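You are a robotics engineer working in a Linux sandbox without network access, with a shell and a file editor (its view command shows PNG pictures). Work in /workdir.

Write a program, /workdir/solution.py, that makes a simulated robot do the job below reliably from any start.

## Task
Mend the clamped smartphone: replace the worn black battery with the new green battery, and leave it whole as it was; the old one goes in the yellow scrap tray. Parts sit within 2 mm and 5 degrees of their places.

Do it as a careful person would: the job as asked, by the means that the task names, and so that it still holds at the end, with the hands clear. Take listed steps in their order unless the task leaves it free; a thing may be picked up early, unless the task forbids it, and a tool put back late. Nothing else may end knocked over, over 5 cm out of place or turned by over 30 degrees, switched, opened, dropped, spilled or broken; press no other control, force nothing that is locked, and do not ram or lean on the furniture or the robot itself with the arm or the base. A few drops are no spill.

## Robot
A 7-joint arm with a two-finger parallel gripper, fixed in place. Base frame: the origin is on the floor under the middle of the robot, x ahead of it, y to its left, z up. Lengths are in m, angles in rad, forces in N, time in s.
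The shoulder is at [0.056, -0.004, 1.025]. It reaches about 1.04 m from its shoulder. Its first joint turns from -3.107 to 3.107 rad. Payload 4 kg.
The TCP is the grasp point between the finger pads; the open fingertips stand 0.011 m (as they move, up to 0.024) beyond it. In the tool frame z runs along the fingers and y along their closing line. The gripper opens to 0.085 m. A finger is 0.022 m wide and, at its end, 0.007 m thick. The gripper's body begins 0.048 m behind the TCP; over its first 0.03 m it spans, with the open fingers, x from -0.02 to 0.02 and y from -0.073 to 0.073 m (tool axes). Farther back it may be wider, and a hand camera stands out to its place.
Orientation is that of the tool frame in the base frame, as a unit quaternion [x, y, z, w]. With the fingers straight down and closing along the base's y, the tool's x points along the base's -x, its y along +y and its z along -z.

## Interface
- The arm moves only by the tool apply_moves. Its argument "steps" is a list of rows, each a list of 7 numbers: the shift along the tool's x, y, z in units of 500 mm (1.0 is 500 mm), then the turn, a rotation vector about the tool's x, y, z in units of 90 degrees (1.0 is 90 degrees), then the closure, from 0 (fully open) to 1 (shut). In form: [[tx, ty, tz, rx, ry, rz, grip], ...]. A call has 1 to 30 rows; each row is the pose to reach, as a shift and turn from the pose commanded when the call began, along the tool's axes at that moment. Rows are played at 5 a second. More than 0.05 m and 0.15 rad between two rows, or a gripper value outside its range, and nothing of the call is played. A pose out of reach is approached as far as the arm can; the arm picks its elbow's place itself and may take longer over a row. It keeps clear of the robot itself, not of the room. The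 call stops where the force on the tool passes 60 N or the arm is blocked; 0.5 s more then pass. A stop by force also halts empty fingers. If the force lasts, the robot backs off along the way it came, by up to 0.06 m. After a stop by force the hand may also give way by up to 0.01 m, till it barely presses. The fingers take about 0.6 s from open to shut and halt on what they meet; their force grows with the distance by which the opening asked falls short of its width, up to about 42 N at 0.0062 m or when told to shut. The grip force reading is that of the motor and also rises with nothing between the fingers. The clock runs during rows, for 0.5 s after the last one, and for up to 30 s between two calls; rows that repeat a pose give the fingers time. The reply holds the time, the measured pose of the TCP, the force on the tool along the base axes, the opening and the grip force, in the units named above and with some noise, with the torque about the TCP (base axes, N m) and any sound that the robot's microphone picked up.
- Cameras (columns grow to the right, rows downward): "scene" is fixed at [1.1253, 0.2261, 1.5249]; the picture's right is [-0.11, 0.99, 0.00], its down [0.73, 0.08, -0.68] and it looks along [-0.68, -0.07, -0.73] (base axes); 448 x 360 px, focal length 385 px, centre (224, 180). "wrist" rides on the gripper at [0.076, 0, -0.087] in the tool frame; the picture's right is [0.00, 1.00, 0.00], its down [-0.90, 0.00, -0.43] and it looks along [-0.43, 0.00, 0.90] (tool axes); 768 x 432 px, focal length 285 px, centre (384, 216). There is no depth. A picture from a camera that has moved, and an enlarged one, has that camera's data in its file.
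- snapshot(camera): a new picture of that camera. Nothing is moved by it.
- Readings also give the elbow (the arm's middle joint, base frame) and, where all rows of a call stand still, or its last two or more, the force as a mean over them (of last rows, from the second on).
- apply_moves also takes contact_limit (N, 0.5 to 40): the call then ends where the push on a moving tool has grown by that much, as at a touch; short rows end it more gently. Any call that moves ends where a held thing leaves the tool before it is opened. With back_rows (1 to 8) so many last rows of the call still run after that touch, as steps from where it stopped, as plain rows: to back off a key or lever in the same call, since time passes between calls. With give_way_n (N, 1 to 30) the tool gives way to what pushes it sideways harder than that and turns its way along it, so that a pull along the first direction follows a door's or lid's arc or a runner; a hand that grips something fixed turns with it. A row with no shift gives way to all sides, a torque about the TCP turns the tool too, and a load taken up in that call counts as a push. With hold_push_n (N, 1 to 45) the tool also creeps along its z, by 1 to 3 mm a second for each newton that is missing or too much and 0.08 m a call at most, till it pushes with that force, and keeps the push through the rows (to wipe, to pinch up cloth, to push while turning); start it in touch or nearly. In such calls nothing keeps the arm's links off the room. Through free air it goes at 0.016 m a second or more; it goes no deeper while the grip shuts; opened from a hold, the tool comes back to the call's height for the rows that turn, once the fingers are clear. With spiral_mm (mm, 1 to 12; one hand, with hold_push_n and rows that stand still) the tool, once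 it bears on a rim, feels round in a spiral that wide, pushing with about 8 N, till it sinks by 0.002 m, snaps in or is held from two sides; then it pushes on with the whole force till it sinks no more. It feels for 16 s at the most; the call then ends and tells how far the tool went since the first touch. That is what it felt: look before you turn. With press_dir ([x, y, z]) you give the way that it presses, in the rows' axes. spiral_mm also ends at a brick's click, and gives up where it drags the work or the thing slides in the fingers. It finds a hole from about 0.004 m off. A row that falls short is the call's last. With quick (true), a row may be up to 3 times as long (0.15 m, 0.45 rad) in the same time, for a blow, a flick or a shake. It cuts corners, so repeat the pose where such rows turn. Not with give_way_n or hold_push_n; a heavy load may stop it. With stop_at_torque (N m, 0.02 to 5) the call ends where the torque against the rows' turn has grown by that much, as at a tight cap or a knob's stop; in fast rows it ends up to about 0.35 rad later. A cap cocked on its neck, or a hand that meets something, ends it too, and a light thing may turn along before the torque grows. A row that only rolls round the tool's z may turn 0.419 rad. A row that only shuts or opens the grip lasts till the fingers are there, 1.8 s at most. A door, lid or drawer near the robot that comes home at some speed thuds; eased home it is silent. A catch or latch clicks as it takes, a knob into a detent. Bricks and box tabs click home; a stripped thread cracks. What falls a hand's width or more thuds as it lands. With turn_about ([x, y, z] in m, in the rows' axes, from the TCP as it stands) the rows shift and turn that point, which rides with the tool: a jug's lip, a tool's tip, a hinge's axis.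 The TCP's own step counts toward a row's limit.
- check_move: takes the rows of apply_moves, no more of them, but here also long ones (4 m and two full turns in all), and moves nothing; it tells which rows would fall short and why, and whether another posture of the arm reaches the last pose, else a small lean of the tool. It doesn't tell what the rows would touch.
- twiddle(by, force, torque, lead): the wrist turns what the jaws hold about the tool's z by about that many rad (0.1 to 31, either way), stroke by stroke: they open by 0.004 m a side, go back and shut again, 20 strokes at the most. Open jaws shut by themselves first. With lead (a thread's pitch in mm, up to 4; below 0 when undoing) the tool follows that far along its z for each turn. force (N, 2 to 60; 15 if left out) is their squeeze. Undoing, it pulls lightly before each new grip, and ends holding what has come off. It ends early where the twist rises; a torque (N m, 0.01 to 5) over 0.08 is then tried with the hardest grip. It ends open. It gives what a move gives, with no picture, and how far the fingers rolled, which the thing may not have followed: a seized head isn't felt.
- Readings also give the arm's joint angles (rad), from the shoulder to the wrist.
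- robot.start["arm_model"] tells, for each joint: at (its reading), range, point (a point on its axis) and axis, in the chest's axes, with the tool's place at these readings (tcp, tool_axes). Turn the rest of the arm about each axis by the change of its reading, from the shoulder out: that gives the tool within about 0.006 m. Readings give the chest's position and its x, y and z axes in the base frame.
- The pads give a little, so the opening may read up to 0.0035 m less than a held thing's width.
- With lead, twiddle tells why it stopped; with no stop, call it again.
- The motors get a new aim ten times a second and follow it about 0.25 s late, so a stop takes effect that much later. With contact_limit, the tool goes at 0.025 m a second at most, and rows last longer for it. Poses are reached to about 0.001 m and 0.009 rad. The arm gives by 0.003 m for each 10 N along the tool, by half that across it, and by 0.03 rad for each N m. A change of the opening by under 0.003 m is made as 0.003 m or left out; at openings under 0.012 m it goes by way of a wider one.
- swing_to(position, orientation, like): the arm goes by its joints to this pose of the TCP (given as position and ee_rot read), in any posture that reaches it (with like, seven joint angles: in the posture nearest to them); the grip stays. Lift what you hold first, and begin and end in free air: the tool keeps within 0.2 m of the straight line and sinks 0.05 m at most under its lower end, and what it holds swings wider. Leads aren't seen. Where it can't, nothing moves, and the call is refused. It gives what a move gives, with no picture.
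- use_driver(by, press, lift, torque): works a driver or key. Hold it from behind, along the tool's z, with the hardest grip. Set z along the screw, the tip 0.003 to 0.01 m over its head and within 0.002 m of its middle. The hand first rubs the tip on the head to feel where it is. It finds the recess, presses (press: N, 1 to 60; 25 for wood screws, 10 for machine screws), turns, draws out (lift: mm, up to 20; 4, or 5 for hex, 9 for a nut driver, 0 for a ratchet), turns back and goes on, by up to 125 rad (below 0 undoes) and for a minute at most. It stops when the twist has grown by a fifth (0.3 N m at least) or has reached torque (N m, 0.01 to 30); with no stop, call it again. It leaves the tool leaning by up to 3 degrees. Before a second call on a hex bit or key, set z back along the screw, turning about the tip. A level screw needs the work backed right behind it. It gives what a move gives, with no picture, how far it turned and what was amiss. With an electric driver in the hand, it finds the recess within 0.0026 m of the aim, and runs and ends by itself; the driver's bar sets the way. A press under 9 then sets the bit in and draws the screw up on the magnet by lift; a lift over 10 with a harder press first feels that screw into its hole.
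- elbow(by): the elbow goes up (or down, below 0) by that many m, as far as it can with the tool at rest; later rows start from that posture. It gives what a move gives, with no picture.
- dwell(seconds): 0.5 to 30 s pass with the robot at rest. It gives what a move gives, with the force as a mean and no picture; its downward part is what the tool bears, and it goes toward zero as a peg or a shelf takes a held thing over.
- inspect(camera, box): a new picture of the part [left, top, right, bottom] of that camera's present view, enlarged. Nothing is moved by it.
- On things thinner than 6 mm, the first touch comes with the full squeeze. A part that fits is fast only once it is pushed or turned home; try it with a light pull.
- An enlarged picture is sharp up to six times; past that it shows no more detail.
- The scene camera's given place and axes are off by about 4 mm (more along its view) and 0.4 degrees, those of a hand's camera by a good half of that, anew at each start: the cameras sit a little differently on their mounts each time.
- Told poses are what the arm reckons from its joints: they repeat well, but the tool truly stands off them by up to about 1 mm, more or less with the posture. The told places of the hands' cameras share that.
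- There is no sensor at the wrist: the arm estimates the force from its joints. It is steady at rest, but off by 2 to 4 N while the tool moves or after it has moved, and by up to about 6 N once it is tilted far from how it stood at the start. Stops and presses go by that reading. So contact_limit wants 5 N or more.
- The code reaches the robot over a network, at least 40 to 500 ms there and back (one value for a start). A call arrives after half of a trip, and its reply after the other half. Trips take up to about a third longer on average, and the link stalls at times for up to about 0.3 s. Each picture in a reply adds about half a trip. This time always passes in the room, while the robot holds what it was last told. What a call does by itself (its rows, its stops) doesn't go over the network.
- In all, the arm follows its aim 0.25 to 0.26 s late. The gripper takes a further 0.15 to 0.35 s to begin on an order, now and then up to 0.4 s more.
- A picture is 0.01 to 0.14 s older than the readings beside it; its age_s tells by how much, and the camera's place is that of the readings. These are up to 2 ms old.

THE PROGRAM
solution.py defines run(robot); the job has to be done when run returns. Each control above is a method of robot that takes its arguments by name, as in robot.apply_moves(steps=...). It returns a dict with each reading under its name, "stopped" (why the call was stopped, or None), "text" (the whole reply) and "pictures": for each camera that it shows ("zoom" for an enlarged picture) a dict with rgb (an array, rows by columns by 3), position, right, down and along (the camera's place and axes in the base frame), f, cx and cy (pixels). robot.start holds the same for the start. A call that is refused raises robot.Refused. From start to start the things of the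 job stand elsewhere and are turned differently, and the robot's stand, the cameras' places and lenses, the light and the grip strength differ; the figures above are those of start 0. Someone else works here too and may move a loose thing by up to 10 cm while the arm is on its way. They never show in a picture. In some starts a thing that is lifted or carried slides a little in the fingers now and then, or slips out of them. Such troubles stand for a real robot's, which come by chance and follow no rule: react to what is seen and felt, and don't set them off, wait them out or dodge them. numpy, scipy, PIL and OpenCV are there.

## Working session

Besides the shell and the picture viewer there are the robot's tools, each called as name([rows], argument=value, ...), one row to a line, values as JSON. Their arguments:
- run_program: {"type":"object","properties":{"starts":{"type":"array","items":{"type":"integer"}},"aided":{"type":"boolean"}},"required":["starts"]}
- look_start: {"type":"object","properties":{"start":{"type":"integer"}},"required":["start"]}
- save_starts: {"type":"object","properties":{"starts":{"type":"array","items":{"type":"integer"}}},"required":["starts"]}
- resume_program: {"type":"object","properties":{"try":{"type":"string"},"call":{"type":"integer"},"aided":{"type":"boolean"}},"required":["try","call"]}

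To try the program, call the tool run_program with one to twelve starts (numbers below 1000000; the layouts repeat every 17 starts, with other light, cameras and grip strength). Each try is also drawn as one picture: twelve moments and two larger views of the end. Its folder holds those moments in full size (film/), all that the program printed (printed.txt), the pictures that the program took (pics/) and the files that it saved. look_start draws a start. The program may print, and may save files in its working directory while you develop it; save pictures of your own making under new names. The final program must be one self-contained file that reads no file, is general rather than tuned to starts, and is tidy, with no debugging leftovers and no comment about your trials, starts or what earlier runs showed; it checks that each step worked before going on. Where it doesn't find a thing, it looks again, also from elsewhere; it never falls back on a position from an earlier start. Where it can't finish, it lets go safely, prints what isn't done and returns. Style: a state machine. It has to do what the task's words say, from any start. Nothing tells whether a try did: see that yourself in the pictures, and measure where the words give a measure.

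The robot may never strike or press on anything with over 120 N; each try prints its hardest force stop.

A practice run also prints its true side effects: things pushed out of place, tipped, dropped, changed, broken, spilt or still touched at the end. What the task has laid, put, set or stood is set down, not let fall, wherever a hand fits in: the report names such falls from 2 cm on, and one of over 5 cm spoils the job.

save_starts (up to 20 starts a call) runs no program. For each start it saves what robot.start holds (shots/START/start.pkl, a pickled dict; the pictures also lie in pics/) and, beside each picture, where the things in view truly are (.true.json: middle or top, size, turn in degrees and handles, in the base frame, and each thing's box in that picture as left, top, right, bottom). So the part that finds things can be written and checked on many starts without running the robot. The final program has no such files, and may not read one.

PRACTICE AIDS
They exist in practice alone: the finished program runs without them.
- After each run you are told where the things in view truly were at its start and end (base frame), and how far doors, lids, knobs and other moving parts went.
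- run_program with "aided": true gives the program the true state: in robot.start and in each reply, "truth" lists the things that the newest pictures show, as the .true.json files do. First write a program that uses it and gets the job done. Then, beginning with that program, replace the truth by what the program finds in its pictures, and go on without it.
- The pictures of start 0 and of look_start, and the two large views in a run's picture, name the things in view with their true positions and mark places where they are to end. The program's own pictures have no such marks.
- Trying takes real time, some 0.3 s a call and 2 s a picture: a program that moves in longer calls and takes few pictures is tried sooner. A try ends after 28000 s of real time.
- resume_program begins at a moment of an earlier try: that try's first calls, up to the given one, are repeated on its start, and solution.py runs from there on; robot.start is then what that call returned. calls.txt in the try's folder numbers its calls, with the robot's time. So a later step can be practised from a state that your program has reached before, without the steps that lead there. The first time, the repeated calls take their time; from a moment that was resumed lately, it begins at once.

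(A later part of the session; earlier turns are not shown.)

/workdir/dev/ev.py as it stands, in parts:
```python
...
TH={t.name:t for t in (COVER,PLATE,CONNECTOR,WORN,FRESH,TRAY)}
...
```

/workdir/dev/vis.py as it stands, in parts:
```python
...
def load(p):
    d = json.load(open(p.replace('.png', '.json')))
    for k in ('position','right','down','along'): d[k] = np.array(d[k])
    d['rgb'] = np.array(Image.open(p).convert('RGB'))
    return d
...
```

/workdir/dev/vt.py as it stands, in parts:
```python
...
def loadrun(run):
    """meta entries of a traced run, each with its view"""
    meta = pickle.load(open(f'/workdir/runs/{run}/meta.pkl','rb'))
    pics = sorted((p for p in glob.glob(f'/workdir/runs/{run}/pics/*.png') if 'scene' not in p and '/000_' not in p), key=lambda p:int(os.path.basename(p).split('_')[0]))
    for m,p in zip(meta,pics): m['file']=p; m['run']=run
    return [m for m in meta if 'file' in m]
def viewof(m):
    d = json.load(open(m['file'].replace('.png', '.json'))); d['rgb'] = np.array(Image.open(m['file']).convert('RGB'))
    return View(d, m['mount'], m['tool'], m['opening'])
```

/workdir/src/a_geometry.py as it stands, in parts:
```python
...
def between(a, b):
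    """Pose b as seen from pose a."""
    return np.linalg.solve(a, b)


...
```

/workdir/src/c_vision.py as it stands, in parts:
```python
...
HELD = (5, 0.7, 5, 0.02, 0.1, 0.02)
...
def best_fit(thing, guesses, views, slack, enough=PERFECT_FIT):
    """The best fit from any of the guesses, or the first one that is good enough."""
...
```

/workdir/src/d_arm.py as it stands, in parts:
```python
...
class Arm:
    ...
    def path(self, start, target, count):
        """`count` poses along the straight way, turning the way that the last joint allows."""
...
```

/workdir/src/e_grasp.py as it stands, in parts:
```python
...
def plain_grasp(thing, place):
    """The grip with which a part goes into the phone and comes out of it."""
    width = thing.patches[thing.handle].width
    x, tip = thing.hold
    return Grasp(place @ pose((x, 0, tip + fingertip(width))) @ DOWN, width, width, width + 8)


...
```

```bash
cd /workdir; cat dev/vt.py; cat /tmp/show.py; grep -n "== .* connector\|held\|TRUE battery c" runs/029_start12/trace.txt | sed -n 20,75p
```

```text
import json, glob, sys, time
import numpy as np
from PIL import Image
exec(''.join(open(f'/workdir/src/{n}.py').read() for n in ('a_geometry','b_models','c_vision')))
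np.set_printoptions(suppress=True, precision=2, linewidth=170)
CAM = np.eye(4); CAM[:3,:3] = np.stack([[0,1,0],[-np.cos(0.4454),0,-np.sin(0.4454)],[-np.sin(0.4454),0,np.cos(0.4454)]],1); CAM[:3,3]=(76,0,-87)
def loadv(p, mount=None, opening=85):
    d = json.load(open(p.replace('.png', '.json'))); d['rgb'] = np.array(Image.open(p).convert('RGB'))
    v = View(d, mount)
    if 'scene' not in p: v.tool = v.told @ np.linalg.inv(CAM); v.opening = opening
    return v
def truth(s, key):
    for f in ('scene','wrist'):
        for t in json.load(open(f'/workdir/shots/{s}/pics/000_{f}.true.json'))['things']:
            if key in t['name'] and 'centre' in t: return t
def station(s):
    c = np.array(truth(s,'back cover')['centre'])*1000
    u = round((c[0]-c[1])/np.sqrt(2)/5)*5; v = round((c[0]+c[1])/np.sqrt(2)/5)*5
    return flat((u+v)/np.sqrt(2), (v-u)/np.sqrt(2), 762, -np.pi/4)
def rel(S, T):
    g = between(S, T); return np.r_[g[:3,3], np.degrees(turn_of(g))]
def draw(view, thing, place, scope=0.8):
    im = view.rgb.astype(np.uint8).copy()
    im = cv2.resize(im, None, fx=2, fy=2, interpolation=cv2.INTER_CUBIC)
    pts, pl, _, n = find_edges(thing, place, view, scope)
    e = (apply(between(view.camera, place), pts)*pl).sum(1)
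    for q, r in zip(view.project(apply(place, pts)), e):
        cv2.circle(im, tuple(np.round((q*2-0.5)*16).astype(int)), 24, (0,255,0) if abs(r)<0.2 else (255,255,0) if abs(r)<0.4 else (255,0,0), -1, cv2.LINE_AA, 4)
    return im
def crop(im, view, place, thing, size=500):
    c = view.project(apply(place, [[sx*thing.size[0]/2, sy*thing.size[1]/2, z] for sx in (-1,1) for sy in (-1,1) for z in (0,thing.size[2])]))*2
    lo = np.maximum(c.min(0)-25,0).astype(int); hi = (c.max(0)+25).astype(int)
    im = im[lo[1]:hi[1], lo[0]:hi[0]]; k = size/max(im.shape[:2])
    im = cv2.resize(im, None, fx=k, fy=k, interpolation=cv2.INTER_AREA); o = np.zeros((size,size,3),np.uint8); o[:im.shape[0],:im.shape[1]] = im[:size,:size]
    return o
def sheet(ims, out, cols=3):
    while len(ims)%cols: ims.append(ims[0]*0)
    Image.fromarray(np.vstack([np.hstack(ims[i:i+cols]) for i in range(0,len(ims),cols)])).save(out)
import pickle, os
def loadrun(run):
    """meta entries of a traced run, each with its view"""
    meta = pickle.load(open(f'/workdir/runs/{run}/meta.pkl','rb'))
    pics = sorted((p for p in glob.glob(f'/workdir/runs/{run}/pics/*.png') if 'scene' not in p and '/000_' not in p), key=lambda p:int(os.path.basename(p).split('_')[0]))
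    for m,p in zip(meta,pics): m['file']=p; m['run']=run
    return [m for m in meta if 'file' in m]
def viewof(m):
    d = json.load(open(m['file'].replace('.png', '.json'))); d['rgb'] = np.array(Image.open(m['file']).convert('RGB'))
    return View(d, m['mount'], m['tool'], m['opening'])
exec(open('/workdir/dev/ev.py').read().split("if __name__")[0])
run=sys.argv[1]; calls=[int(c) for c in sys.argv[2:]]
ms=loadrun(run); ims=[]
for c in calls:
    m=min((m for m in ms if m['call']>=c),key=lambda m:m['call']); v=viewof(m)
    print(m['call'],m.get('kind'),m.get('thing'),None if m.get('place') is None else rel(m['station'],m['place']).round(1))
    im=draw(v,TH[m['thing']],m['place']) if m.get('place') is not None else v.rgb.astype(np.uint8)
    ims.append(cv2.resize(im,(768,432),interpolation=cv2.INTER_AREA))
sheet(ims,'/tmp/a.png',2)
322:  held True part (17.8 -0.2 23.5 | 0.1 0.4 0.1) offset [-1.06  0.2   0.81] [ 0.  -0.4  0.1]
328:  held True part (17.1 -0.4 29.7 | -0.1 -0.3 0.1) offset [0.07 0.45 0.71] [-0.2  0.3  0.1]
336:  held True part (274.0 -21.7 27.3 | 0.1 -0.1 0.6) offset [-0.27  0.16  0.95] [0.  0.3 0. ]
389:  held True part (165.8 7.7 10.7 | 9.7 1.4 -17.7) offset [-0.97  0.39  0.36] [ 1.3 -2.8 -0.1]
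398:  held True part (89.7 -78.5 28.4 | 0.1 0.2 -0.1) offset [-1.16  0.36 -0.93] [ 1.3 -2.8 -0.1]
409:  held True part (164.4 -58.3 25.7 | 0.0 -0.2 -0.1) offset [-0.62  0.33  0.11] [ 1.3 -2.6 -0.1]
450:  held True part (164.7 -59.3 12.9 | 0.1 0.1 -0.3) offset [0.   0.13 0.23] [ 0.1 -0.2 -0.3]
453:    mv (18.4 0.3 64.6 | 0.0 0.5 0.4) e [0. 0. 0.] F [-1 -1  3] w 35.2 gf 0 stopped in row 7: the held thing left the tool; the commanded pose is 
484:  held True part (19.1 0.2 32.0 | -0.1 -4.0 0.5) offset [ 1.25 -0.03  0.66] [-0.2  4.1  0.1]
492:  held True part (164.7 -58.6 27.9 | -0.2 -0.3 -0.2) offset [ 1.72 -0.26  0.06] [-0.1  4.3  0.1]
532:  held True part (164.9 -58.4 12.0 | 0.5 0.0 0.8) offset [0.6  0.16 0.52] [ 0.5 -0.   0.3]
540:  held True part (17.8 -0.2 37.5 | 0.4 0.4 0.3) offset [ 0.9   0.09 -0.3 ] [0.7 0.  0.3]
569:== locate connector t=429.0 call=325
576:== grasp connector t=435.7 call=331
585:== lift connector t=447.3 call=337
587:      TRUE battery connector (-85.7 -76.5 5.3 | 0.0 -0.0 -12.9) tilt 0
590:  held True part (-85.9 -77.5 6.8 | -0.8 -0.4 -13.1) offset [ 2.82 -6.81 -0.75] [ -1.2   0.  -89.9]
591:== lay connector t=450.3 call=340
595:      TRUE battery connector (-51.2 -16.3 33.3 | 0.0 -0.0 0.1) tilt 1
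598:  held True part (-50.6 -16.8 34.6 | 0.0 -0.1 -0.3) offset [ 2.96 -6.54 -0.53] [ -1.1   0.1 -89.9]
604:== locate connector t=462.7 call=349
607:      TRUE battery connector (-50.5 -15.6 27.3 | 0.0 -0.0 0.1) tilt 0
619:== grasp connector t=477.1 call=362
629:== lift connector t=489.4 call=369
631:      TRUE battery connector (-50.5 -15.6 33.3 | 0.0 -0.0 0.1) tilt 0
634:  held True part (-50.3 -15.9 34.2 | 0.0 0.4 0.2) offset [-0.46  0.01 -0.49] [ 0.1 -0.6  0. ]
635:== insert connector t=492.1 call=372
638:      TRUE battery connector (-20.8 0.0 39.3 | 0.0 -0.0 0.1) tilt 0
641:  held True part (-20.2 -0.6 41.4 | 0.1 0.0 0.1) offset [-0.48  0.44 -1.93] [ 0.1 -0.6  0. ]
642:== lay connector t=496.0 call=376
645:      TRUE battery connector (-50.5 -15.6 32.3 | 0.0 -0.0 0.1) tilt 0
648:  held True part (-50.4 -16.2 34.1 | 0.1 0.1 0.1) offset [-0.12  0.11 -1.15] [ 0.1 -0.6 -0. ]
654:== locate connector t=506.6 call=384
657:      TRUE battery connector (-50.5 -15.6 27.3 | 0.0 -0.0 0.1) tilt 0
669:== grasp connector t=519.3 call=397
678:== lift connector t=528.8 call=403
680:      TRUE battery connector (-50.5 -15.6 34.3 | 0.0 -0.0 0.1) tilt 0
683:  held True part (-50.2 -16.3 34.6 | -0.1 0.4 0.2) offset [-0.08 -0.04 -1.  ] [-0.2 -0.4  0. ]
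684:== insert connector t=531.6 call=406
687:      TRUE battery connector (-21.5 0.7 39.3 | 0.0 -0.0 0.1) tilt 0
690:  held True part (-21.5 0.2 40.6 | -0.0 0.4 0.1) offset [ 0.46  0.01 -1.58] [-0.1 -0.4  0. ]
691:== lay connector t=535.5 call=410
694:      TRUE battery connector (-50.5 -15.6 33.3 | 0.0 -0.0 0.1) tilt 0
697:  held True part (-50.4 -15.7 34.9 | 0.0 -0.0 0.1) offset [ 0.65 -0.51 -1.96] [-0.2 -0.4 -0. ]
703:== locate connector t=545.4 call=418
706:      TRUE battery connector (-50.5 -17.0 27.3 | 0.0 -0.0 0.1) tilt 0
718:== grasp connector t=558.1 call=431
727:== lift connector t=567.9 call=437
729:      TRUE battery connector (-49.7 -16.3 33.3 | 0.0 -0.0 0.1) tilt 0
732:  held True part (-50.2 -17.0 34.1 | 0.1 0.2 0.0) offset [ 0.03  0.21 -0.54] [ 0.1 -0.5  0. ]
733:== insert connector t=570.8 call=440
736:      TRUE battery connector (-20.8 0.0 39.3 | 0.0 -0.0 0.1) tilt 0
739:  held True part (-21.0 -0.2 41.0 | 0.1 0.2 -0.0) offset [ 0.14  0.29 -1.72] [ 0.1 -0.4 -0. ]
740:== lay connector t=574.7 call=444
743:      TRUE battery connector (-50.5 -15.6 33.3 | 0.0 -0.0 0.1) tilt 0
746:  held True part (-50.1 -15.5 34.6 | 0.0 0.3 -0.0) offset [ 0.17 -0.29 -1.59] [ 0.  -0.5 -0. ]
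```

```bash
cd /workdir; python /tmp/show.py 029_start12 371 375 378 409
```

```text
371 held connector [-50.3 -15.9  34.2   0.    0.4   0.2]
375 held connector [-20.2  -0.6  41.4   0.1   0.    0.1]
379 held connector [-50.4 -16.2  34.1   0.1   0.1   0.1]
409 held connector [-21.5   0.2  40.6  -0.    0.4   0.1]
```

View /tmp/a.png

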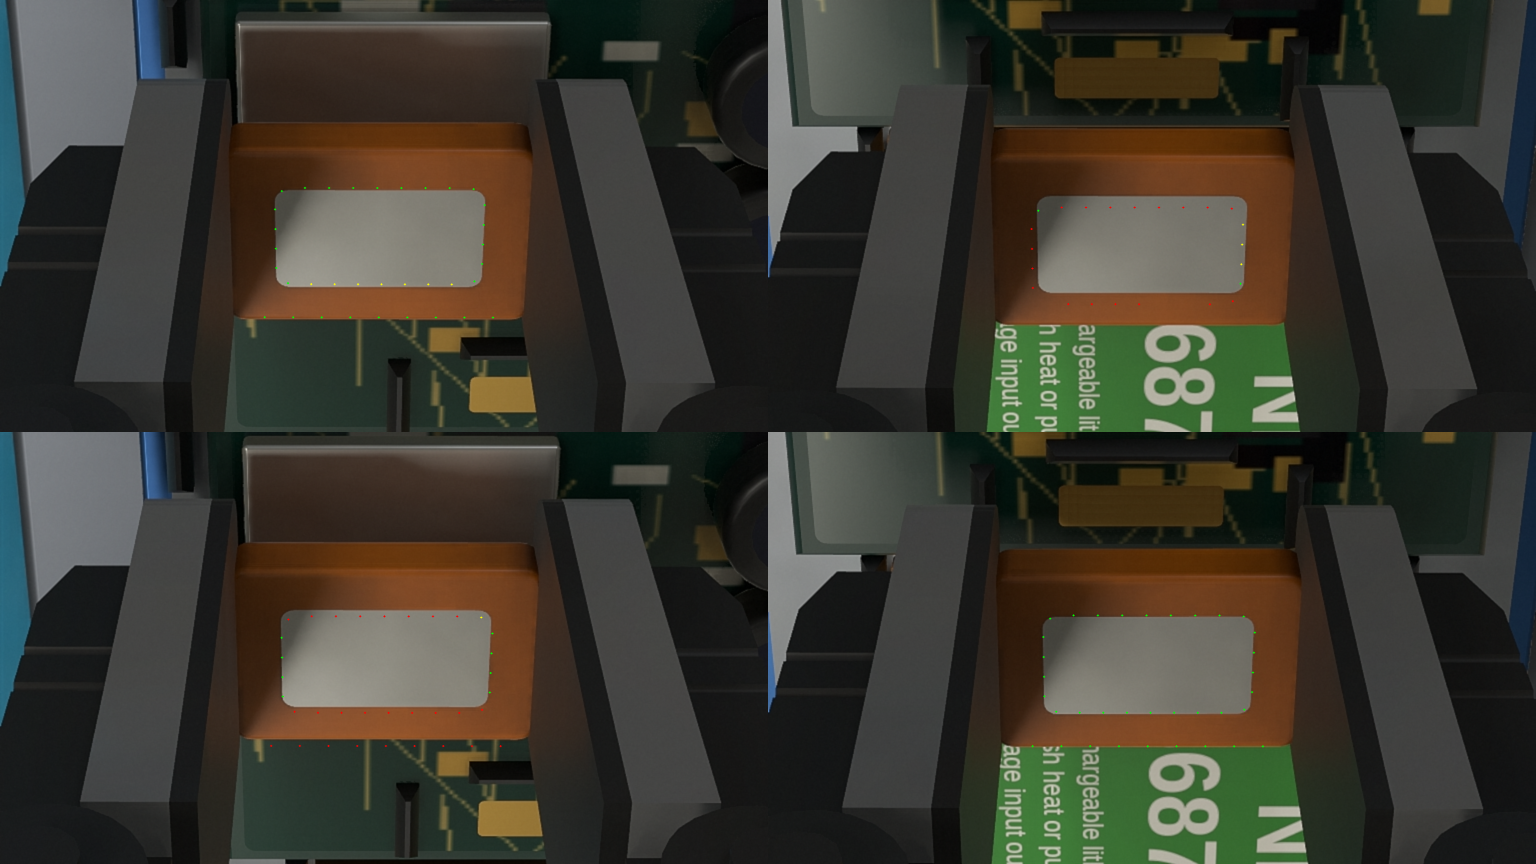

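```bash
cd /workdir; cat > /tmp/held.py <<'E'
exec(open('/workdir/dev/ev.py').read().split("if __name__")[0])
for run in sys.argv[2:]:
  for m in loadrun(run):
    if m.get('kind')=='held' and sys.argv[1] in m['thing']:
        th=TH[m['thing']]; v=viewof(m)
        sq=np.linalg.inv(plain_grasp(th,np.eye(4)).tool)
        old=between(m['tool'],m['place'])
        r=best_fit(th,[m['place']],[v],HELD,0.7)
        g=between(m['tool'],r.place)
        f=lambda g:(np.linalg.inv(g)-np.linalg.inv(sq))[:3,3].round(2)
        print(run,m['call'],'old',f(old),'new',f(g),'q %.2f'%r.quality)
E
python /tmp/held.py conn 029_start12 029_start3
```

```text
029_start12 122 old [-0.7  -0.08  0.26] new [-0.71 -0.08  0.26] q 1.00
029_start12 126 old [-0.66  0.3   0.97] new [-0.81  0.15  0.47] q 1.00
029_start12 130 old [-0.66 -0.39 -0.04] new [-0.51 -0.14  0.28] q 1.00
029_start12 339 old [ 2.82 -6.81 -0.75] new [ 2.9  -6.84 -0.8 ] q 0.96
029_start12 344 old [ 2.96 -6.54 -0.53] new [ 2.96 -6.54 -0.53] q 0.96
029_start12 371 old [-0.46  0.01 -0.49] new [-0.44  0.02 -0.83] q 1.00
029_start12 375 old [-0.48  0.44 -1.93] new [-0.21  0.06 -0.97] q 1.00
029_start12 379 old [-0.12  0.11 -1.15] new [ 0.07  0.19 -0.61] q 1.00
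029_start12 405 old [-0.08 -0.04 -1.  ] new [-0.05 -0.33 -1.46] q 1.00
029_start12 409 old [ 0.46  0.01 -1.58] new [ 0.19  0.06 -1.43] q 1.00
029_start12 413 old [ 0.65 -0.51 -1.96] new [ 0.35 -0.06 -1.53] q 1.00
029_start12 439 old [ 0.03  0.21 -0.54] new [-0.02 -0.01 -0.89] q 1.00
029_start12 443 old [ 0.14  0.29 -1.72] new [ 0.17  0.16 -1.19] q 1.00
029_start12 447 old [ 0.17 -0.29 -1.59] new [ 0.15 -0.14 -1.16] q 1.00
029_start12 473 old [ 0.15  0.03 -0.65] new [ 0.24 -0.18 -0.99] q 1.00
029_start12 477 old [ 0.22 -0.16 -1.5 ] new [ 0.23  0.01 -1.03] q 1.00
029_start12 481 old [ 0.3  -0.16 -1.27] new [ 0.51 -0.24 -1.17] q 1.00
029_start12 508 old [ 0.65  0.12 -0.67] new [ 0.67 -0.02 -1.11] q 1.00
029_start12 512 old [ 0.57  0.14 -1.81] new [ 0.73  0.3  -1.36] q 1.00
029_start12 516 old [ 0.44  0.16 -1.26] new [ 0.71  0.01 -1.44] q 1.00
029_start12 542 old [ 0.34 -0.26 -0.72] new [ 0.29 -0.31 -1.06] q 1.00
029_start12 546 old [ 0.19 -0.1  -1.63] new [-0.07 -0.06 -1.31] q 1.00
029_start12 550 old [ 0.16  0.22 -0.76] new [ 0.14  0.1  -1.03] q 1.00
029_start12 581 old [ 0.3  -0.22 -1.43] new [ 0.39 -0.15 -1.77] q 1.00
029_start12 585 old [ 0.66 -0.52 -2.42] new [ 0.52  0.12 -1.55] q 1.00
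029_start12 589 old [ 0.1  -0.07 -1.86] new [ 0.1   0.08 -1.37] q 1.00
029_start12 615 old [ 1.34 -0.15 -1.09] new [ 1.37 -0.14 -1.45] q 1.00
029_start12 619 old [ 1.34 -0.33 -1.93] new [ 1.49 -0.17 -1.56] q 1.00
029_start12 623 old [ 1.36  0.2  -1.39] new [ 1.15  0.27 -1.52] q 1.00
029_start12 654 old [ 0.04  0.56 -0.15] new [ 0.07  0.42 -0.62] q 1.00
029_start12 658 old [ 0.54  0.04 -1.43] new [ 0.13  0.24 -1.  ] q 1.00
029_start3 120 old [-0.61  0.3   0.38] new [-0.6   0.31  0.36] q 1.00
029_start3 123 old [-0.63  0.45  0.56] new [-0.49  0.27  0.17] q 1.00
029_start3 128 old [-0.54  0.48  0.02] new [-0.74  0.46  0.06] q 1.00
029_start3 138 old [-0.3   0.37 -0.15] new [-0.71  0.57  0.33] q 1.00
029_start3 358 old [-0.41  0.33 -0.84] new [-0.31  0.23 -1.29] q 1.00
029_start3 362 old [-0.13  0.89 -1.52] new [-0.24  0.58 -1.5 ] q 1.00
029_start3 366 old [-0.75  0.58 -1.06] new [-0.84  0.54 -1.01] q 1.00
029_start3 392 old [-0.08  0.52 -0.71] new [-0.07  0.38 -1.14] q 1.00
029_start3 396 old [-0.32  0.51 -1.19] new [-0.1   0.45 -0.91] q 1.00
```

```bash
cd /workdir; sed -n 604,641p runs/029_start12/trace.txt | cut -c1-150; grep -n -m1 "== locate connector" runs/029_start12/trace.txt; awk '/== locate connector/{c++} c==1' runs/029_start12/trace.txt | head -45 | cut -c1-150
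```

```text
== locate connector t=462.7 call=349
    mv (-50.6 -23.0 95.0 | 1.1 -0.1 90.2) e [-0.4 -0.3 -0. ] F [ 0 -1  1] w 22.7 gf 0
    mv (-50.1 -66.0 118.8 | 0.1 -0.1 -0.0) e [-0.1  0.2 -0.2] F [0 0 1] w 85.1 gf 0
      TRUE battery connector (-50.5 -15.6 27.3 | 0.0 -0.0 0.1) tilt 0
    mv (-49.7 -16.3 118.6 | -0.1 0.1 0.1) e [ 0.2  0.  -0.3] F [-1  0  1] w 85.1 gf 0
     fit connector 1 (-50.0 -16.3 29.0 | 0.0 -0.1 -0.3) -> (-50.3 -15.7 28.1 | 0.1 0.5 0.3) q 1.00
     fit connector 2 (-50.3 -15.7 28.1 | 0.1 0.5 0.3) -> (-50.3 -15.7 28.2 | -0.2 0.8 0.2) q 1.00
     fit connector 2 (-50.3 -15.7 27.6 | 0.0 -0.0 0.2) -> (-50.0 -15.6 27.7 | 0.0 0.0 0.2) q 1.00
  measured connector (-50.0 -15.6 27.7 | 0.0 0.0 0.2)
    mv (-139.7 -42.9 94.6 | -0.1 -0.0 0.1) e [ 0.2  0.3 -0.3] F [ 0 -1  1] w 85.1 gf 0
    mv (-140.2 6.7 94.5 | -0.3 0.1 0.0) e [-0.2 -0.  -0.4] F [0 1 2] w 85.1 gf 0
     fit back cover 1 (-139.9 6.7 -0.4 | 0.2 -0.1 -88.6) -> (-139.9 6.7 -0.7 | 0.2 -0.1 -88.6) q 0.99
     fit back cover 2 (-139.9 6.7 -0.7 | 0.2 -0.1 -88.6) -> (-139.9 6.7 -0.7 | 0.2 -0.1 -88.6) q 0.97
     fit back cover 2 (-139.9 6.7 0.0 | 0.0 -0.0 -88.6) -> (-140.0 6.7 -0.5 | 0.2 -0.1 -88.6) q 0.98
  measured back cover (-140.0 6.7 -0.5 | 0.2 -0.1 -88.6)
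== grasp connector t=477.1 call=362
  plan ('(-53.0 -15.6 52.3 | 0.0 -0.0 0.2)', 24, np.float64(32.0), np.float64(4.3)) 0.7s
    mv (-53.2 -16.0 80.5 | -0.1 0.2 0.2) e [-0.1 -0.2  0.3] F [ 1 -2  1] w 32.0 gf 0
    mv (-53.6 -16.0 66.8 | -0.2 0.2 0.2) e [-0.6 -0.3  0.4] F [ 0 -1  2] w 32.0 gf 0
    mv (-51.9 -16.2 65.7 | -0.1 0.2 0.2) e [ 1.2 -0.5 -0.7] F [ 0 -1  1] w 32.0 gf 0
    mv (-53.4 -14.9 53.2 | -0.1 0.2 0.2) e [0.2 0.5 0.5] F [ 1 -1  0] w 32.0 gf 0
  lowered gap 0.51
    mv (-53.0 -15.3 52.5 | -0.1 0.2 0.2) e [0.6 0.1 0.5] F [ 0 -2  0] w 32.0 gf 0
    mv (-53.4 -15.7 52.7 | -0.0 -0.3 0.1) e [ 0.3 -0.3  0.7] F [0 0 1] w 24.0 gf 17
    mv (-53.4 -15.7 52.8 | -0.0 -0.3 0.1) e [ 0.3 -0.3  0.8] F [0 0 1] w 24.0 gf 38
== lift connector t=489.4 call=369
    mv (-53.6 -15.9 58.7 | -0.0 -0.3 0.1) e [ 0.  -0.4  0.5] F [-1 -1  1] w 24.0 gf 38
      TRUE battery connector (-50.5 -15.6 33.3 | 0.0 -0.0 0.1) tilt 0
     fit connector 1 (-50.3 -15.9 33.6 | 0.0 0.0 0.2) -> (-50.2 -15.9 34.4 | 0.0 0.3 0.2) q 1.00
     fit connector 1 (-50.2 -15.9 34.4 | 0.0 0.3 0.2) -> (-50.3 -15.9 34.5 | 0.0 0.4 0.2) q 1.00
  held True part (-50.3 -15.9 34.2 | 0.0 0.4 0.2) offset [-0.46  0.01 -0.49] [ 0.1 -0.6  0. ]
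== insert connector t=492.1 call=372
    mv (-53.4 -15.8 62.7 | -0.0 -0.3 0.1) e [ 0.3 -0.3  0.3] F [ 1 -1  1] w 24.0 gf 38
    mv (-23.9 0.2 63.1 | 0.0 -0.4 0.1) e [ 0.2  0.2 -0.7] F [-2 -1  0] w 24.0 gf 38
      TRUE battery connector (-20.8 0.0 39.3 | 0.0 -0.0 0.1) tilt 0
     fit connector 1 (-20.6 0.2 38.9 | 0.1 0.3 0.2) -> (-20.3 -0.2 40.1 | 0.2 0.1 0.1) q 1.00
     fit connector 1 (-20.3 -0.2 40.1 | 0.2 0.1 0.1) -> (-20.5 -0.2 40.3 | 0.2 0.2 0.1) q 1.00
  held True part (-20.2 -0.6 41.4 | 0.1 0.0 0.1) offset [-0.48  0.44 -1.93] [ 0.1 -0.6  0. ]
239:== locate connector t=151.8 call=109
== locate connector t=151.8 call=109
    mv (-20.0 -50.7 116.9 | 0.1 0.3 -0.0) e [ 0.5 -0.5  0.1] F [0 0 0] w 85.1 gf 0
    mv (-20.9 -0.8 115.6 | -0.0 0.1 -0.0) e [-0.  -0.5 -0.8] F [-2 -1  1] w 85.1 gf 0
     fit connector 1 (-20.8 0.0 26.7 | 0.0 -0.0 0.0) -> (-21.3 -0.2 26.8 | 0.0 0.7 -0.0) q 0.91
     fit connector 2 (-21.3 -0.2 26.8 | 0.0 0.7 -0.0) -> (-20.9 -0.2 25.9 | -0.2 0.2 -0.1) q 0.91
     fit connector 1 (-20.8 0.0 26.7 | -0.0 -0.0 -179.9) -> (-21.3 -0.2 26.8 | 1.0 -0.0 180.0) q 0.91
     fit connector 2 (-21.3 -0.2 26.8 | 1.0 -0.0 180.0) -> (-20.9 -0.2 25.9 | 0.4 0.3 179.9) q 0.91
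     fit connector 1 (-20.8 0.0 26.7 | 0.0 -0.0 0.1) -> (-21.3 -0.2 26.8 | 0.0 0.7 -0.0) q 0.91
     fit connector 2 (-21.3 -0.2 26.8 | 0.0 0.7 -0.0) -> (-20.9 -0.2 25.9 | -0.2 0.2 -0.1) q 0.91
     fit connector 1 (-21.4 -0.6 26.7 | 0.0 0.0 165.1) -> (-21.3 -0.2 26.9 | 1.1 1.0 179.6) q 0.91
     fit connector 2 (-21.3 -0.2 26.9 | 1.1 1.0 179.6) -> (-20.9 -0.2 25.9 | 0.3 0.3 179.9) q 0.91
     fit connector 2 (-20.9 -0.2 27.0 | 0.0 -0.0 -0.1) -> (-21.3 -0.2 26.9 | -0.0 0.1 0.0) q 0.91
  measured connector (-21.3 -0.2 26.9 | -0.0 0.1 0.0)
== grasp connector t=159.4 call=115
    mv (-24.6 -0.4 79.7 | -0.0 0.1 -0.0) e [-0.3 -0.2 -0.3] F [-1  0  1] w 32.0 gf 0
    mv (-24.3 -0.4 65.6 | -0.0 0.1 -0.0) e [-0.1 -0.2  0.2] F [-2 -1  1] w 32.0 gf 0
    mv (-24.1 -0.5 65.5 | -0.0 0.1 -0.0) e [ 0.2 -0.3  0.1] F [-1 -1  1] w 32.0 gf 0
    mv (-24.3 -0.4 51.4 | -0.0 0.1 -0.0) e [ 0.  -0.3  0.1] F [-1 -1  2] w 32.0 gf 0
  lowered gap 0.08
    mv (-24.4 -0.2 51.9 | -0.0 0.1 -0.0) e [-0.1 -0.1  0.6] F [ 0 -2  4] w 24.0 gf 17
    mv (-24.5 -0.3 51.9 | -0.0 0.1 -0.0) e [-0.1 -0.2  0.6] F [ 0 -2  4] w 24.0 gf 38
     fit connector 1 (-21.3 -0.3 26.7 | 0.0 0.0 0.0) -> (-20.9 -0.2 27.0 | -0.0 0.2 0.0) q 1.00
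     fit connector 1 (-20.9 -0.2 27.0 | -0.0 0.2 0.0) -> (-20.9 -0.2 26.9 | -0.0 0.2 0.0) q 1.00
  held True part (-20.9 -0.2 26.9 | -0.0 0.2 0.0) offset [-0.7  -0.08  0.26] [ 0.  -0.1  0.1]
== lift connector t=170.1 call=123
    mv (-24.3 -0.2 52.0 | 0.0 0.3 -0.0) e [ 0.1 -0.1 -5.3] F [ 2  1 -7] w 24.0 gf 38
    mv (-24.3 0.0 63.8 | -0.0 0.1 -0.0) e [0.  0.1 0.3] F [ 0 -1  1] w 24.0 gf 38 heard: pop
      TRUE battery connector (-20.8 0.0 37.3 | 0.0 -0.0 0.1) tilt 0
     fit connector 1 (-20.7 0.1 38.8 | -0.0 0.2 0.0) -> (-20.8 -0.3 38.1 | 0.0 0.4 0.1) q 1.00
     fit connector 1 (-20.8 -0.3 38.1 | 0.0 0.4 0.1) -> (-20.8 -0.3 38.1 | -0.0 0.4 0.1) q 1.00
  held True part (-21.0 -0.4 37.6 | -0.0 0.4 0.1) offset [-0.66  0.3   0.97] [ 0.  -0.3  0.1]
== lay connector t=175.0 call=127
## ODD connector (-85.7 -75.9 0.0 | 0.0 -0.0 -12.8)
    mv (-89.4 -75.3 62.4 | 0.3 -0.4 -12.8) e [-0.1 -0.3  0.1] F [1 0 1] w 24.0 gf 38
    mv (-89.3 -75.5 52.2 | -0.0 -0.3 -13.2) e [-0.1 -0.7 -0.4] F [ 0 -2  2] w 24.0 gf 38
      TRUE battery connector (-86.4 -75.8 26.3 | 0.0 -0.0 -12.9) tilt 0
     fit connector 1 (-85.8 -76.6 26.5 | 0.1 -0.0 -13.1) -> (-85.7 -76.0 27.5 | -0.0 0.0 -13.1) q 1.00
     fit connector 1 (-85.7 -76.0 27.5 | -0.0 0.0 -13.1) -> (-85.7 -76.0 27.6 | -0.0 0.0 -13.1) q 1.00
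  held True part (-85.5 -75.8 27.9 | -0.0 0.0 -13.2) offset [-0.66 -0.39 -0.04] [-0.  -0.3  0.1]
    mv (-89.1 -75.3 52.5 | -0.0 -0.3 -13.3) e [ 0.2  0.2 -0.1] F [ 0 -1  2] w 24.0 gf 38
    mv (-88.9 -75.4 25.4 | -0.0 -0.3 -13.3) e [0.4 0.1 0. ] F [0 0 2] w 24.0 gf 38 stopped in row 18: the force on the tool changed by as much as was 
  lowered gap 0.75
    mv (-90.3 -77.1 25.0 | -0.3 -0.2 -13.2) e [-1.  -1.6 -0.4] F [-2 -3  2] w 30.7 gf 0
    mv (-89.8 -75.1 45.6 | 0.1 -0.3 -13.3) e [-0.3  0.3  0.1] F [-1 -2 -1] w 30.7 gf 0
```

```bash
cd /workdir; grep -h "TRUE battery conn" runs/02[1-9]*/trace.txt | awk '{print $6}' | sort -n | uniq -c | sort -k1nr | head; python - <<'E'
import json,glob
for f in glob.glob('/workdir/runs/029_start12/pics/*true*')[:0]: print(f)
import os
print(os.listdir('/workdir/runs/029_start12'))
for t in json.load(open('/workdir/shots/0/pics/000_scene.true.json'))['things']: print(t)
E
```

```text
     16 27.1
     14 26.6
     14 26.7
     13 27.3
     13 33.3
     12 26.9
     11 26.3
     11 27.6
     11 39.3
      9 26.5
['film', 'calls.txt', 'meta.pkl', 'solution.py', 'trace.txt', 'printed.txt', 'pics', 'film.png']
{'name': 'new green battery', 'centre': [0.533, 0.32, 0.771], 'size': [0.072, 0.044, 0.005], 'yaw': -47.0, 'tilt': 17, 'foot_top_z': [0.762, 0.78], 'box': [275, 206, 309, 228]}
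{'name': 'phone back cover', 'centre': [0.421, 0.407, 0.797], 'size': [0.147, 0.072, 0.021], 'yaw': -45.0, 'tilt': 0, 'foot_top_z': [0.786, 0.807], 'box': [297, 160, 354, 202]}
{'name': 'yellow scrap tray', 'top': [0.594, 0.211, 0.766], 'size': [0.076, 0.116], 'yaw': -45.0}
{'name': 'scrap tray', 'centre': [0.594, 0.211, 0.772], 'size': [0.085, 0.125, 0.02], 'yaw': -45.0, 'tilt': 0, 'foot_top_z': [0.762, 0.782], 'box': [216, 207, 276, 261]}
{'name': 'phone leaflet', 'centre': [0.767, 0.063, 0.829], 'size': [0.29, 0.199, 0.138], 'yaw': -45.0, 'tilt': 0, 'foot_top_z': [0.76, 0.898], 'box': [84, 231, 252, 360]}
```

```bash
cd /workdir; python - <<'E'
exec(open('/workdir/dev/ev.py').read().split("if __name__")[0])
import re
# free two-view fits of the resting connector: height over its support
for run in sorted(glob.glob('/workdir/runs/02[3-9]*')):
    L=open(run+'/trace.txt').read().split('\n'); out=[]
    for i,l in enumerate(L):
        if l.startswith('  measured connector (') and 'fit connector 2' in L[i-1] and 'fit connector 2' in L[i-2]:
            z=lambda s:float(re.findall(r'-> \((\S+) (\S+) (\S+)',s)[0][2])
            out.append('%.1f/%.1f'%(z(L[i-2]),z(L[i-1])))
    print(os.path.basename(run),*out)
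E
```

```text
023_start11
023_start12
023_start13
023_start3
023_start4
023_start9
024_start14 26.6/26.8 31.2/32.8
024_start16 26.3/26.7 28.6/29.8 28.6/29.8 28.0/29.7 28.3/29.8 28.9/29.8 29.0/29.9 28.5/29.8
024_start7 26.3/26.7 -0.3/-0.1 -0.4/-0.1 0.8/0.1 26.7/26.8
024_start9 26.6/26.8 -0.6/-0.1
025_start0 25.9/26.8 0.4/0.0
025_start1 26.2/26.9 0.1/-0.0 -0.1/-0.0 27.0/27.0
025_start14 26.7/26.9 -0.2/-0.1 -0.3/-0.1 26.8/27.0
025_start5 26.5/26.9 0.2/-0.0 -0.4/-0.1 26.3/26.9
025_start6 26.4/26.9 -0.3/-0.1 -0.3/-0.1 26.7/26.9
025_start9 27.3/27.0 -0.4/-0.1 0.0/-0.0 26.2/26.9
026_start12
026_start9
027_start0 26.6/26.9 -0.4/-0.1 0.2/-0.0 27.0/27.0
027_start13 27.1/27.0 -0.1/-0.0 -0.1/-0.0 26.5/26.9
027_start16 26.8/26.9 -0.3/-0.1 -0.8/-0.1 26.9/27.0
027_start2 26.3/26.9 -0.3/-0.1 -0.5/-0.1 26.6/26.9
027_start7 26.8/26.9 0.0/-0.0 -0.4/-0.1 -0.3/-0.1 26.7/27.0
027_start9 26.7/26.9 -0.1/-0.0 0.2/-0.0 27.1/27.0
028_start10 26.5/26.9 0.3/0.0 -0.6/-0.1 23.3/23.9 26.1/26.9
028_start11 27.0/27.0 23.9/24.0 -0.9/-0.2 -0.6/-0.1
028_start15 25.9/26.9 -0.3/-0.1 -0.5/-0.1 -1.3/-0.1 -0.5/-0.1 -0.9/-0.1 -0.6/-0.0
028_start3 27.1/27.0 -0.9/-0.2 0.1/-0.0 27.9/27.0 27.0/27.0
028_start4 26.5/26.9
028_start8 26.1/26.9 0.2/-0.0 -0.6/-0.1 -1.2/-0.1 0.1/-0.0 -1.4/-0.2 -0.2/-0.0 0.2/-0.0 -0.1/-0.0 -0.7/-0.1 0.0/-0.0 -0.5/-0.1 -0.3/-0.1 0.4/-0.0
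029_start12 25.9/26.9 -0.5/-0.1 -1.5/-0.2 28.2/27.7 28.5/27.7 28.3/27.7 29.0/27.8 27.8/27.6 28.2/27.7 28.6/27.7 28.1/27.7 28.7/27.7 26.7/26.9
029_start15 26.2/26.9 -0.6/-0.1 -0.3/-0.1 28.0/27.6 25.6/26.8
029_start2 26.3/26.9 28.9/27.8 28.6/27.7 26.4/26.9
029_start3 26.8/26.9 28.7/27.7 28.2/27.7 28.8/27.8 26.2/26.9
029_start32 26.6/26.9 -0.3/-0.1 -0.5/-0.1 28.6/27.7 27.0/27.0
029_start6 26.9/27.0 0.2/-0.0 -0.1/-0.0 26.6/26.9
```

```bash
cd /workdir; grep -n "^  measured coil\|^  push\|^== nudge" runs/029_start32/trace.txt | cut -c1-170; cat /tmp/far.py; cat dev/far.py; grep -n "did not close" -B22 runs/029_start2/trace.txt | cut -c1-160 | head -60
```

```text
166:  measured coil plate (29.1 0.0 29.1 | -0.2 -0.4 0.0)
207:  measured coil plate (-328.8 -22.0 -0.6 | 0.4 -1.0 -75.1)
588:  measured coil plate (-328.9 -21.8 -0.5 | 0.4 -1.0 -75.1)
591:== nudge coil plate t=472.8 call=349
604:  push ('(-316.5 -68.5 24.6 | -0.0 -0.0 -165.1)', 0, np.float64(2.88), array([-1.9,  7.2,  0. ]))
623:  measured coil plate (-329.2 -19.6 -0.5 | 0.4 -1.0 -75.2)
626:== nudge coil plate t=531.2 call=365
639:  push ('(-316.9 -66.3 24.6 | -0.0 -0.0 -165.3)', 0, np.float64(2.88), array([-1.9,  7.3,  0. ]))
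658:  measured coil plate (-330.3 -16.2 -0.5 | 0.4 -1.0 -74.8)
661:== nudge coil plate t=589.5 call=381
673:  push ('(-317.6 -62.8 24.6 | -0.0 -0.0 -164.8)', 0, np.float64(2.88), array([-2. ,  7.2,  0. ]))
692:  measured coil plate (-331.5 -12.4 -0.6 | 0.3 -1.0 -74.9)
695:== nudge coil plate t=648.5 call=397
707:  push ('(-318.9 -59.0 24.6 | -0.0 -0.0 -164.9)', 0, np.float64(2.88), array([-2. ,  7.2,  0. ]))
726:  measured coil plate (-331.6 -10.0 -0.6 | 0.2 -1.0 -75.3)
729:== nudge coil plate t=706.2 call=413
741:  push ('(-319.4 -56.7 24.6 | -0.0 -0.0 -165.3)', 0, np.float64(2.88), array([-1.9,  7.3,  0. ]))
760:  measured coil plate (-332.7 -6.1 -0.6 | 0.2 -1.0 -75.2)
763:== nudge coil plate t=763.2 call=429
774:  push ('(-320.4 -52.7 24.6 | -0.0 -0.0 -165.2)', 0, np.float64(2.88), array([-1.9,  7.3,  0. ]))
793:  measured coil plate (-333.7 -2.3 -0.6 | 0.2 -1.0 -74.8)
796:== nudge coil plate t=820.4 call=445
803:  push ('(-321.1 -49.0 24.6 | -0.0 -0.0 -164.8)', 0, np.float64(2.88), array([-2. ,  7.2,  0. ]))
822:  measured coil plate (-333.9 1.0 -0.5 | 0.2 -1.1 -75.3)
825:== nudge coil plate t=877.5 call=461
832:  push ('(-311.1 -86.4 10.8 | -0.0 -0.0 -165.4)', 84, np.float64(2.88), array([-1.9,  7.3,  0. ]))
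851:  measured coil plate (-335.7 5.1 -0.7 | 0.2 -1.0 -74.7)
854:== nudge coil plate t=934.4 call=477
860:  push ('(-311.9 -82.0 10.6 | -0.0 -0.0 -164.7)', 84, np.float64(2.88), array([-2. ,  7.2,  0. ]))
879:  measured coil plate (-337.2 10.1 -0.7 | 0.3 -1.1 -74.3)
882:== nudge coil plate t=989.6 call=493
888:  push ('(-312.7 -76.9 11.2 | -0.0 -0.0 -164.3)', 84, np.float64(2.66), array([-5. , 17.8,  0. ]))
913:  measured coil plate (-341.0 25.6 -0.7 | 0.1 -1.0 -74.5)
952:  measured coil plate (-261.2 -34.1 6.6 | -0.2 0.1 -90.1)
exec(open('/workdir/dev/ev.py').read().split("if __name__")[0])
class R: start=pickle.load(open('/workdir/shots/15/start.pkl','rb'))
arm=Arm(R); S=station(15); print(arm.span,arm.hand_length,S[:3,3])
arm.aim=S@flat(0,0,100)@DOWN; arm.reply=dict(arm.reply); arm.reply['joint angles']=[0,0,0,0,0,0,1.6]
ground=terrain(S,{})
for th,p in ((CONNECTOR,(-124.6,68.8,0,0.1)),(CONNECTOR,(-50,-16,27.6,0)),(CONNECTOR,(-50,80,0,0.1)),(CONNECTOR,(-124,100,-2,-0.1)),(PLATE,(-262,60,0,ACROSS)),(PLATE,(-340,0,-2,ACROSS)),(COVER,(-180,90,0,ACROSS)),(FRESH,(165,35,7,0)),(FRESH,(160,75,0,0)),(FRESH,(240,0,0,0)),(WORN,(230,20,0,0.2))):
    P=S@flat(*p); t=time.time(); g=plan_grasp(th,P,ground,arm)
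    print(th.name,p,g and (rel(S,g.tool@DOWN).round(0),round(g.score,1)),'%.0fs'%(time.time()-t))
    if not g:
        q=plan_push(th,P,ground,ground,arm); print('   push',q and (rel(S,q.tool@DOWN).round(0),q.opening,q.way@S[:3,:3],q.score))

# ======== development: lay parts at odd places, as if someone had moved them (not part of the final program)
_rng = [None]; _done = set()
_free, _onrest, _suits = Job.free_rests, Job.on_rest, Job.grip_suits_seat
def _fr(self):
    if _rng[0] is None: _rng[0] = np.random.default_rng(int(self.arm.robot.start['pictures']['scene']['rgb'].sum()) + __SEED__)
    r = _rng[0]
    if self.part in _done or self.part is WORN: return _free(self)
    _done.add(self.part); ground = self.ground()
    for _ in range(3000):
        x, y, z, yaw = RESTS[self.part][0] if self.part is not FRESH else (155, -15, 0, 0)
        d, a = r.uniform(40, 100), r.uniform(-np.pi, np.pi)
        place = flat(x + d * np.cos(a), y + d * np.sin(a), 0, yaw + r.normal(0, 0.15))
        area = apply(place, self.part.underside(3))
        if (ground(apply(self.station, area)) < self.over_mat(0.5)).all() and -110 < area[:, 1].min() and area[:, 1].max() < 97:
            _L('## ODD', self.part.name, _rel(self.station @ place))
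            return [self.station @ place] + _free(self)
    return _free(self)
Job.free_rests = _fr
Job.on_rest = lambda self, thing, place: not self.in_seat(thing, place, 20)
Job.grip_suits_seat = lambda self: self.part in _done and _suits(self)
455-     fit connector 1 (-21.9 0.6 28.8 | -0.0 -0.0 -165.1) -> (-21.0 0.1 26.9 | -0.6 0.8 -179.4) q 0.91
456-     fit connector 2 (-21.0 0.1 26.9 | -0.6 0.8 -179.4) -> (-20.8 0.1 26.4 | -0.3 -0.4 -179.8) q 0.91
457-     fit connector 2 (-20.8 0.1 27.0 | 0.0 0.0 0.2) -> (-21.0 0.0 26.9 | -0.0 0.1 0.3) q 0.91
458-  measured connector (-21.0 0.0 26.9 | -0.0 0.1 0.3)
459-== advance connector t=347.2 call=312
460-== locate coil plate t=347.2 call=312
461-    mv (-316.7 -60.3 94.6 | -0.1 -0.1 -0.0) e [ 0.3  0.8 -0.3] F [ 0 -2  0] w 84.9 gf 0
462-    mv (-318.4 -11.6 94.6 | -0.0 0.1 -0.0) e [-0.9 -0.2 -0.3] F [ 0 -2 -1] w 84.9 gf 0
463-     fit coil plate 1 (-326.3 8.1 -0.4 | 0.7 -1.2 -84.1) -> (-325.9 8.3 -0.9 | 1.6 -1.8 -84.1) q 1.00
464-     fit coil plate 2 (-325.9 8.3 -0.9 | 1.6 -1.8 -84.1) -> (-325.9 8.3 -1.0 | 1.5 -1.8 -84.2) q 1.00
465-     fit coil plate 2 (-325.9 8.3 0.0 | 0.0 0.0 -84.2) -> (-326.2 8.2 -0.4 | 0.7 -1.2 -84.1) q 1.00
466-  measured coil plate (-326.2 8.2 -0.4 | 0.7 -1.2 -84.1)
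467-== grasp coil plate t=353.2 call=318
468-  plan ('(-320.0 8.8 13.3 | 0.0 -0.0 5.9)', 77.8, np.float64(83.3), np.float64(1.7)) 0.2s
469-    mv (-319.6 9.3 80.2 | 1.8 0.4 5.8) e [0.3 0.3 0.1] F [ 0 -2  1] w 84.9 gf 0
470-    mv (-319.5 9.2 27.2 | 0.8 0.5 5.7) e [ 0.4  0.2 -0.1] F [0 0 0] w 84.9 gf 0
471-    mv (-319.8 9.0 27.3 | 0.8 0.5 5.9) e [0.1 0.1 0. ] F [-1  0  0] w 84.9 gf 0
472-    mv (-319.7 8.9 13.6 | 0.8 0.5 5.7) e [0.3 0.2 0.3] F [-1 -1  0] w 84.9 gf 0
473-  lowered gap 0.34
474-    mv (-319.9 8.7 13.3 | 0.8 0.5 5.9) e [ 0.1 -0.   0.3] F [ 0 -1  0] w 84.9 gf 0
475-    mv (-321.3 9.7 17.3 | 0.5 0.3 5.9) e [0. 0. 0.] F [ 1 -2  0] w 76.5 gf 0 stopped in row 1: the held thing left the tool; the commanded pose is 
476-    mv (-321.5 9.9 18.9 | 0.7 0.4 5.7) e [-0.2  0.2  1.6] F [0 0 3] w 70.8 gf 0
477:!! MISHAP the fingers did not close on it
478-== recover coil plate t=363.5 call=325
479-    mv (-321.0 9.9 47.6 | 1.4 0.8 5.7) e [0.2 0.1 0.2] F [ 0 -1 -1] w 70.8 gf 0
480-== locate coil plate t=364.9 call=326
481-    mv (-321.6 9.7 94.1 | 2.1 1.2 5.8) e [-0.3 -0.  -0.6] F [ 0 -2 -2] w 70.8 gf 0
482-    mv (-318.2 -61.6 94.7 | 0.2 -0.2 -0.0) e [-0.9 -0.2 -0.2] F [ 2  0 -1] w 85.2 gf 0
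483-      TRUE charging coil plate (-327.3 11.5 -1.9 | 0.0 0.0 -84.1) tilt 2
484-    mv (-315.7 -10.9 96.5 | 0.3 -0.0 -0.1) e [0.9 0.2 1. ] F [-1 -1 -1] w 85.2 gf 0
485-     fit coil plate 1 (-326.2 8.2 -0.4 | 0.7 -1.2 -84.1) -> (-327.3 11.2 -0.9 | 1.5 -1.8 -84.3) q 1.00
486-     fit coil plate 2 (-327.3 11.2 -0.9 | 1.5 -1.8 -84.3) -> (-327.3 11.3 -1.0 | 1.5 -1.8 -84.3) q 1.00
487-     fit coil plate 2 (-327.3 11.3 0.0 | 0.0 0.0 -84.3) -> (-327.5 11.2 -0.4 | 0.7 -1.2 -84.3) q 1.00
488-  measured coil plate (-327.5 11.2 -0.4 | 0.7 -1.2 -84.3)
489-== grasp coil plate t=371.6 call=333
490-  plan ('(-311.0 12.8 13.3 | 0.0 -0.0 5.7)', 77.8, np.float64(83.3), np.float64(1.57)) 0.2s
491-    mv (-311.2 12.3 80.2 | 1.4 0.7 5.7) e [-0.2 -0.5  0.2] F [ 2 -1 -1] w 85.2 gf 0
492-    mv (-311.0 12.3 27.1 | 0.6 0.3 5.7) e [-0.  -0.4 -0.1] F [1 0 0] w 85.2 gf 0
493-    mv (-311.1 12.3 27.3 | 0.6 0.3 5.7) e [-0.1 -0.3  0.1] F [1 0 0] w 85.2 gf 0
494-    mv (-311.0 12.7 13.4 | 0.6 0.3 5.7) e [-0.  -0.3  0.2] F [ 1 -1  0] w 85.2 gf 0
495-  lowered gap 0.15
496-    mv (-312.1 13.6 17.3 | 0.8 0.1 5.8) e [0. 0. 0.] F [ 1  0 -1] w 75.9 gf 0 stopped in row 1: the held thing left the tool; the commanded pose is 
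497-    mv (-312.1 13.6 19.3 | 0.8 0.2 5.8) e [0. 0. 2.] F [1 0 2] w 70.5 gf 0
498:!! MISHAP the fingers did not close on it
```

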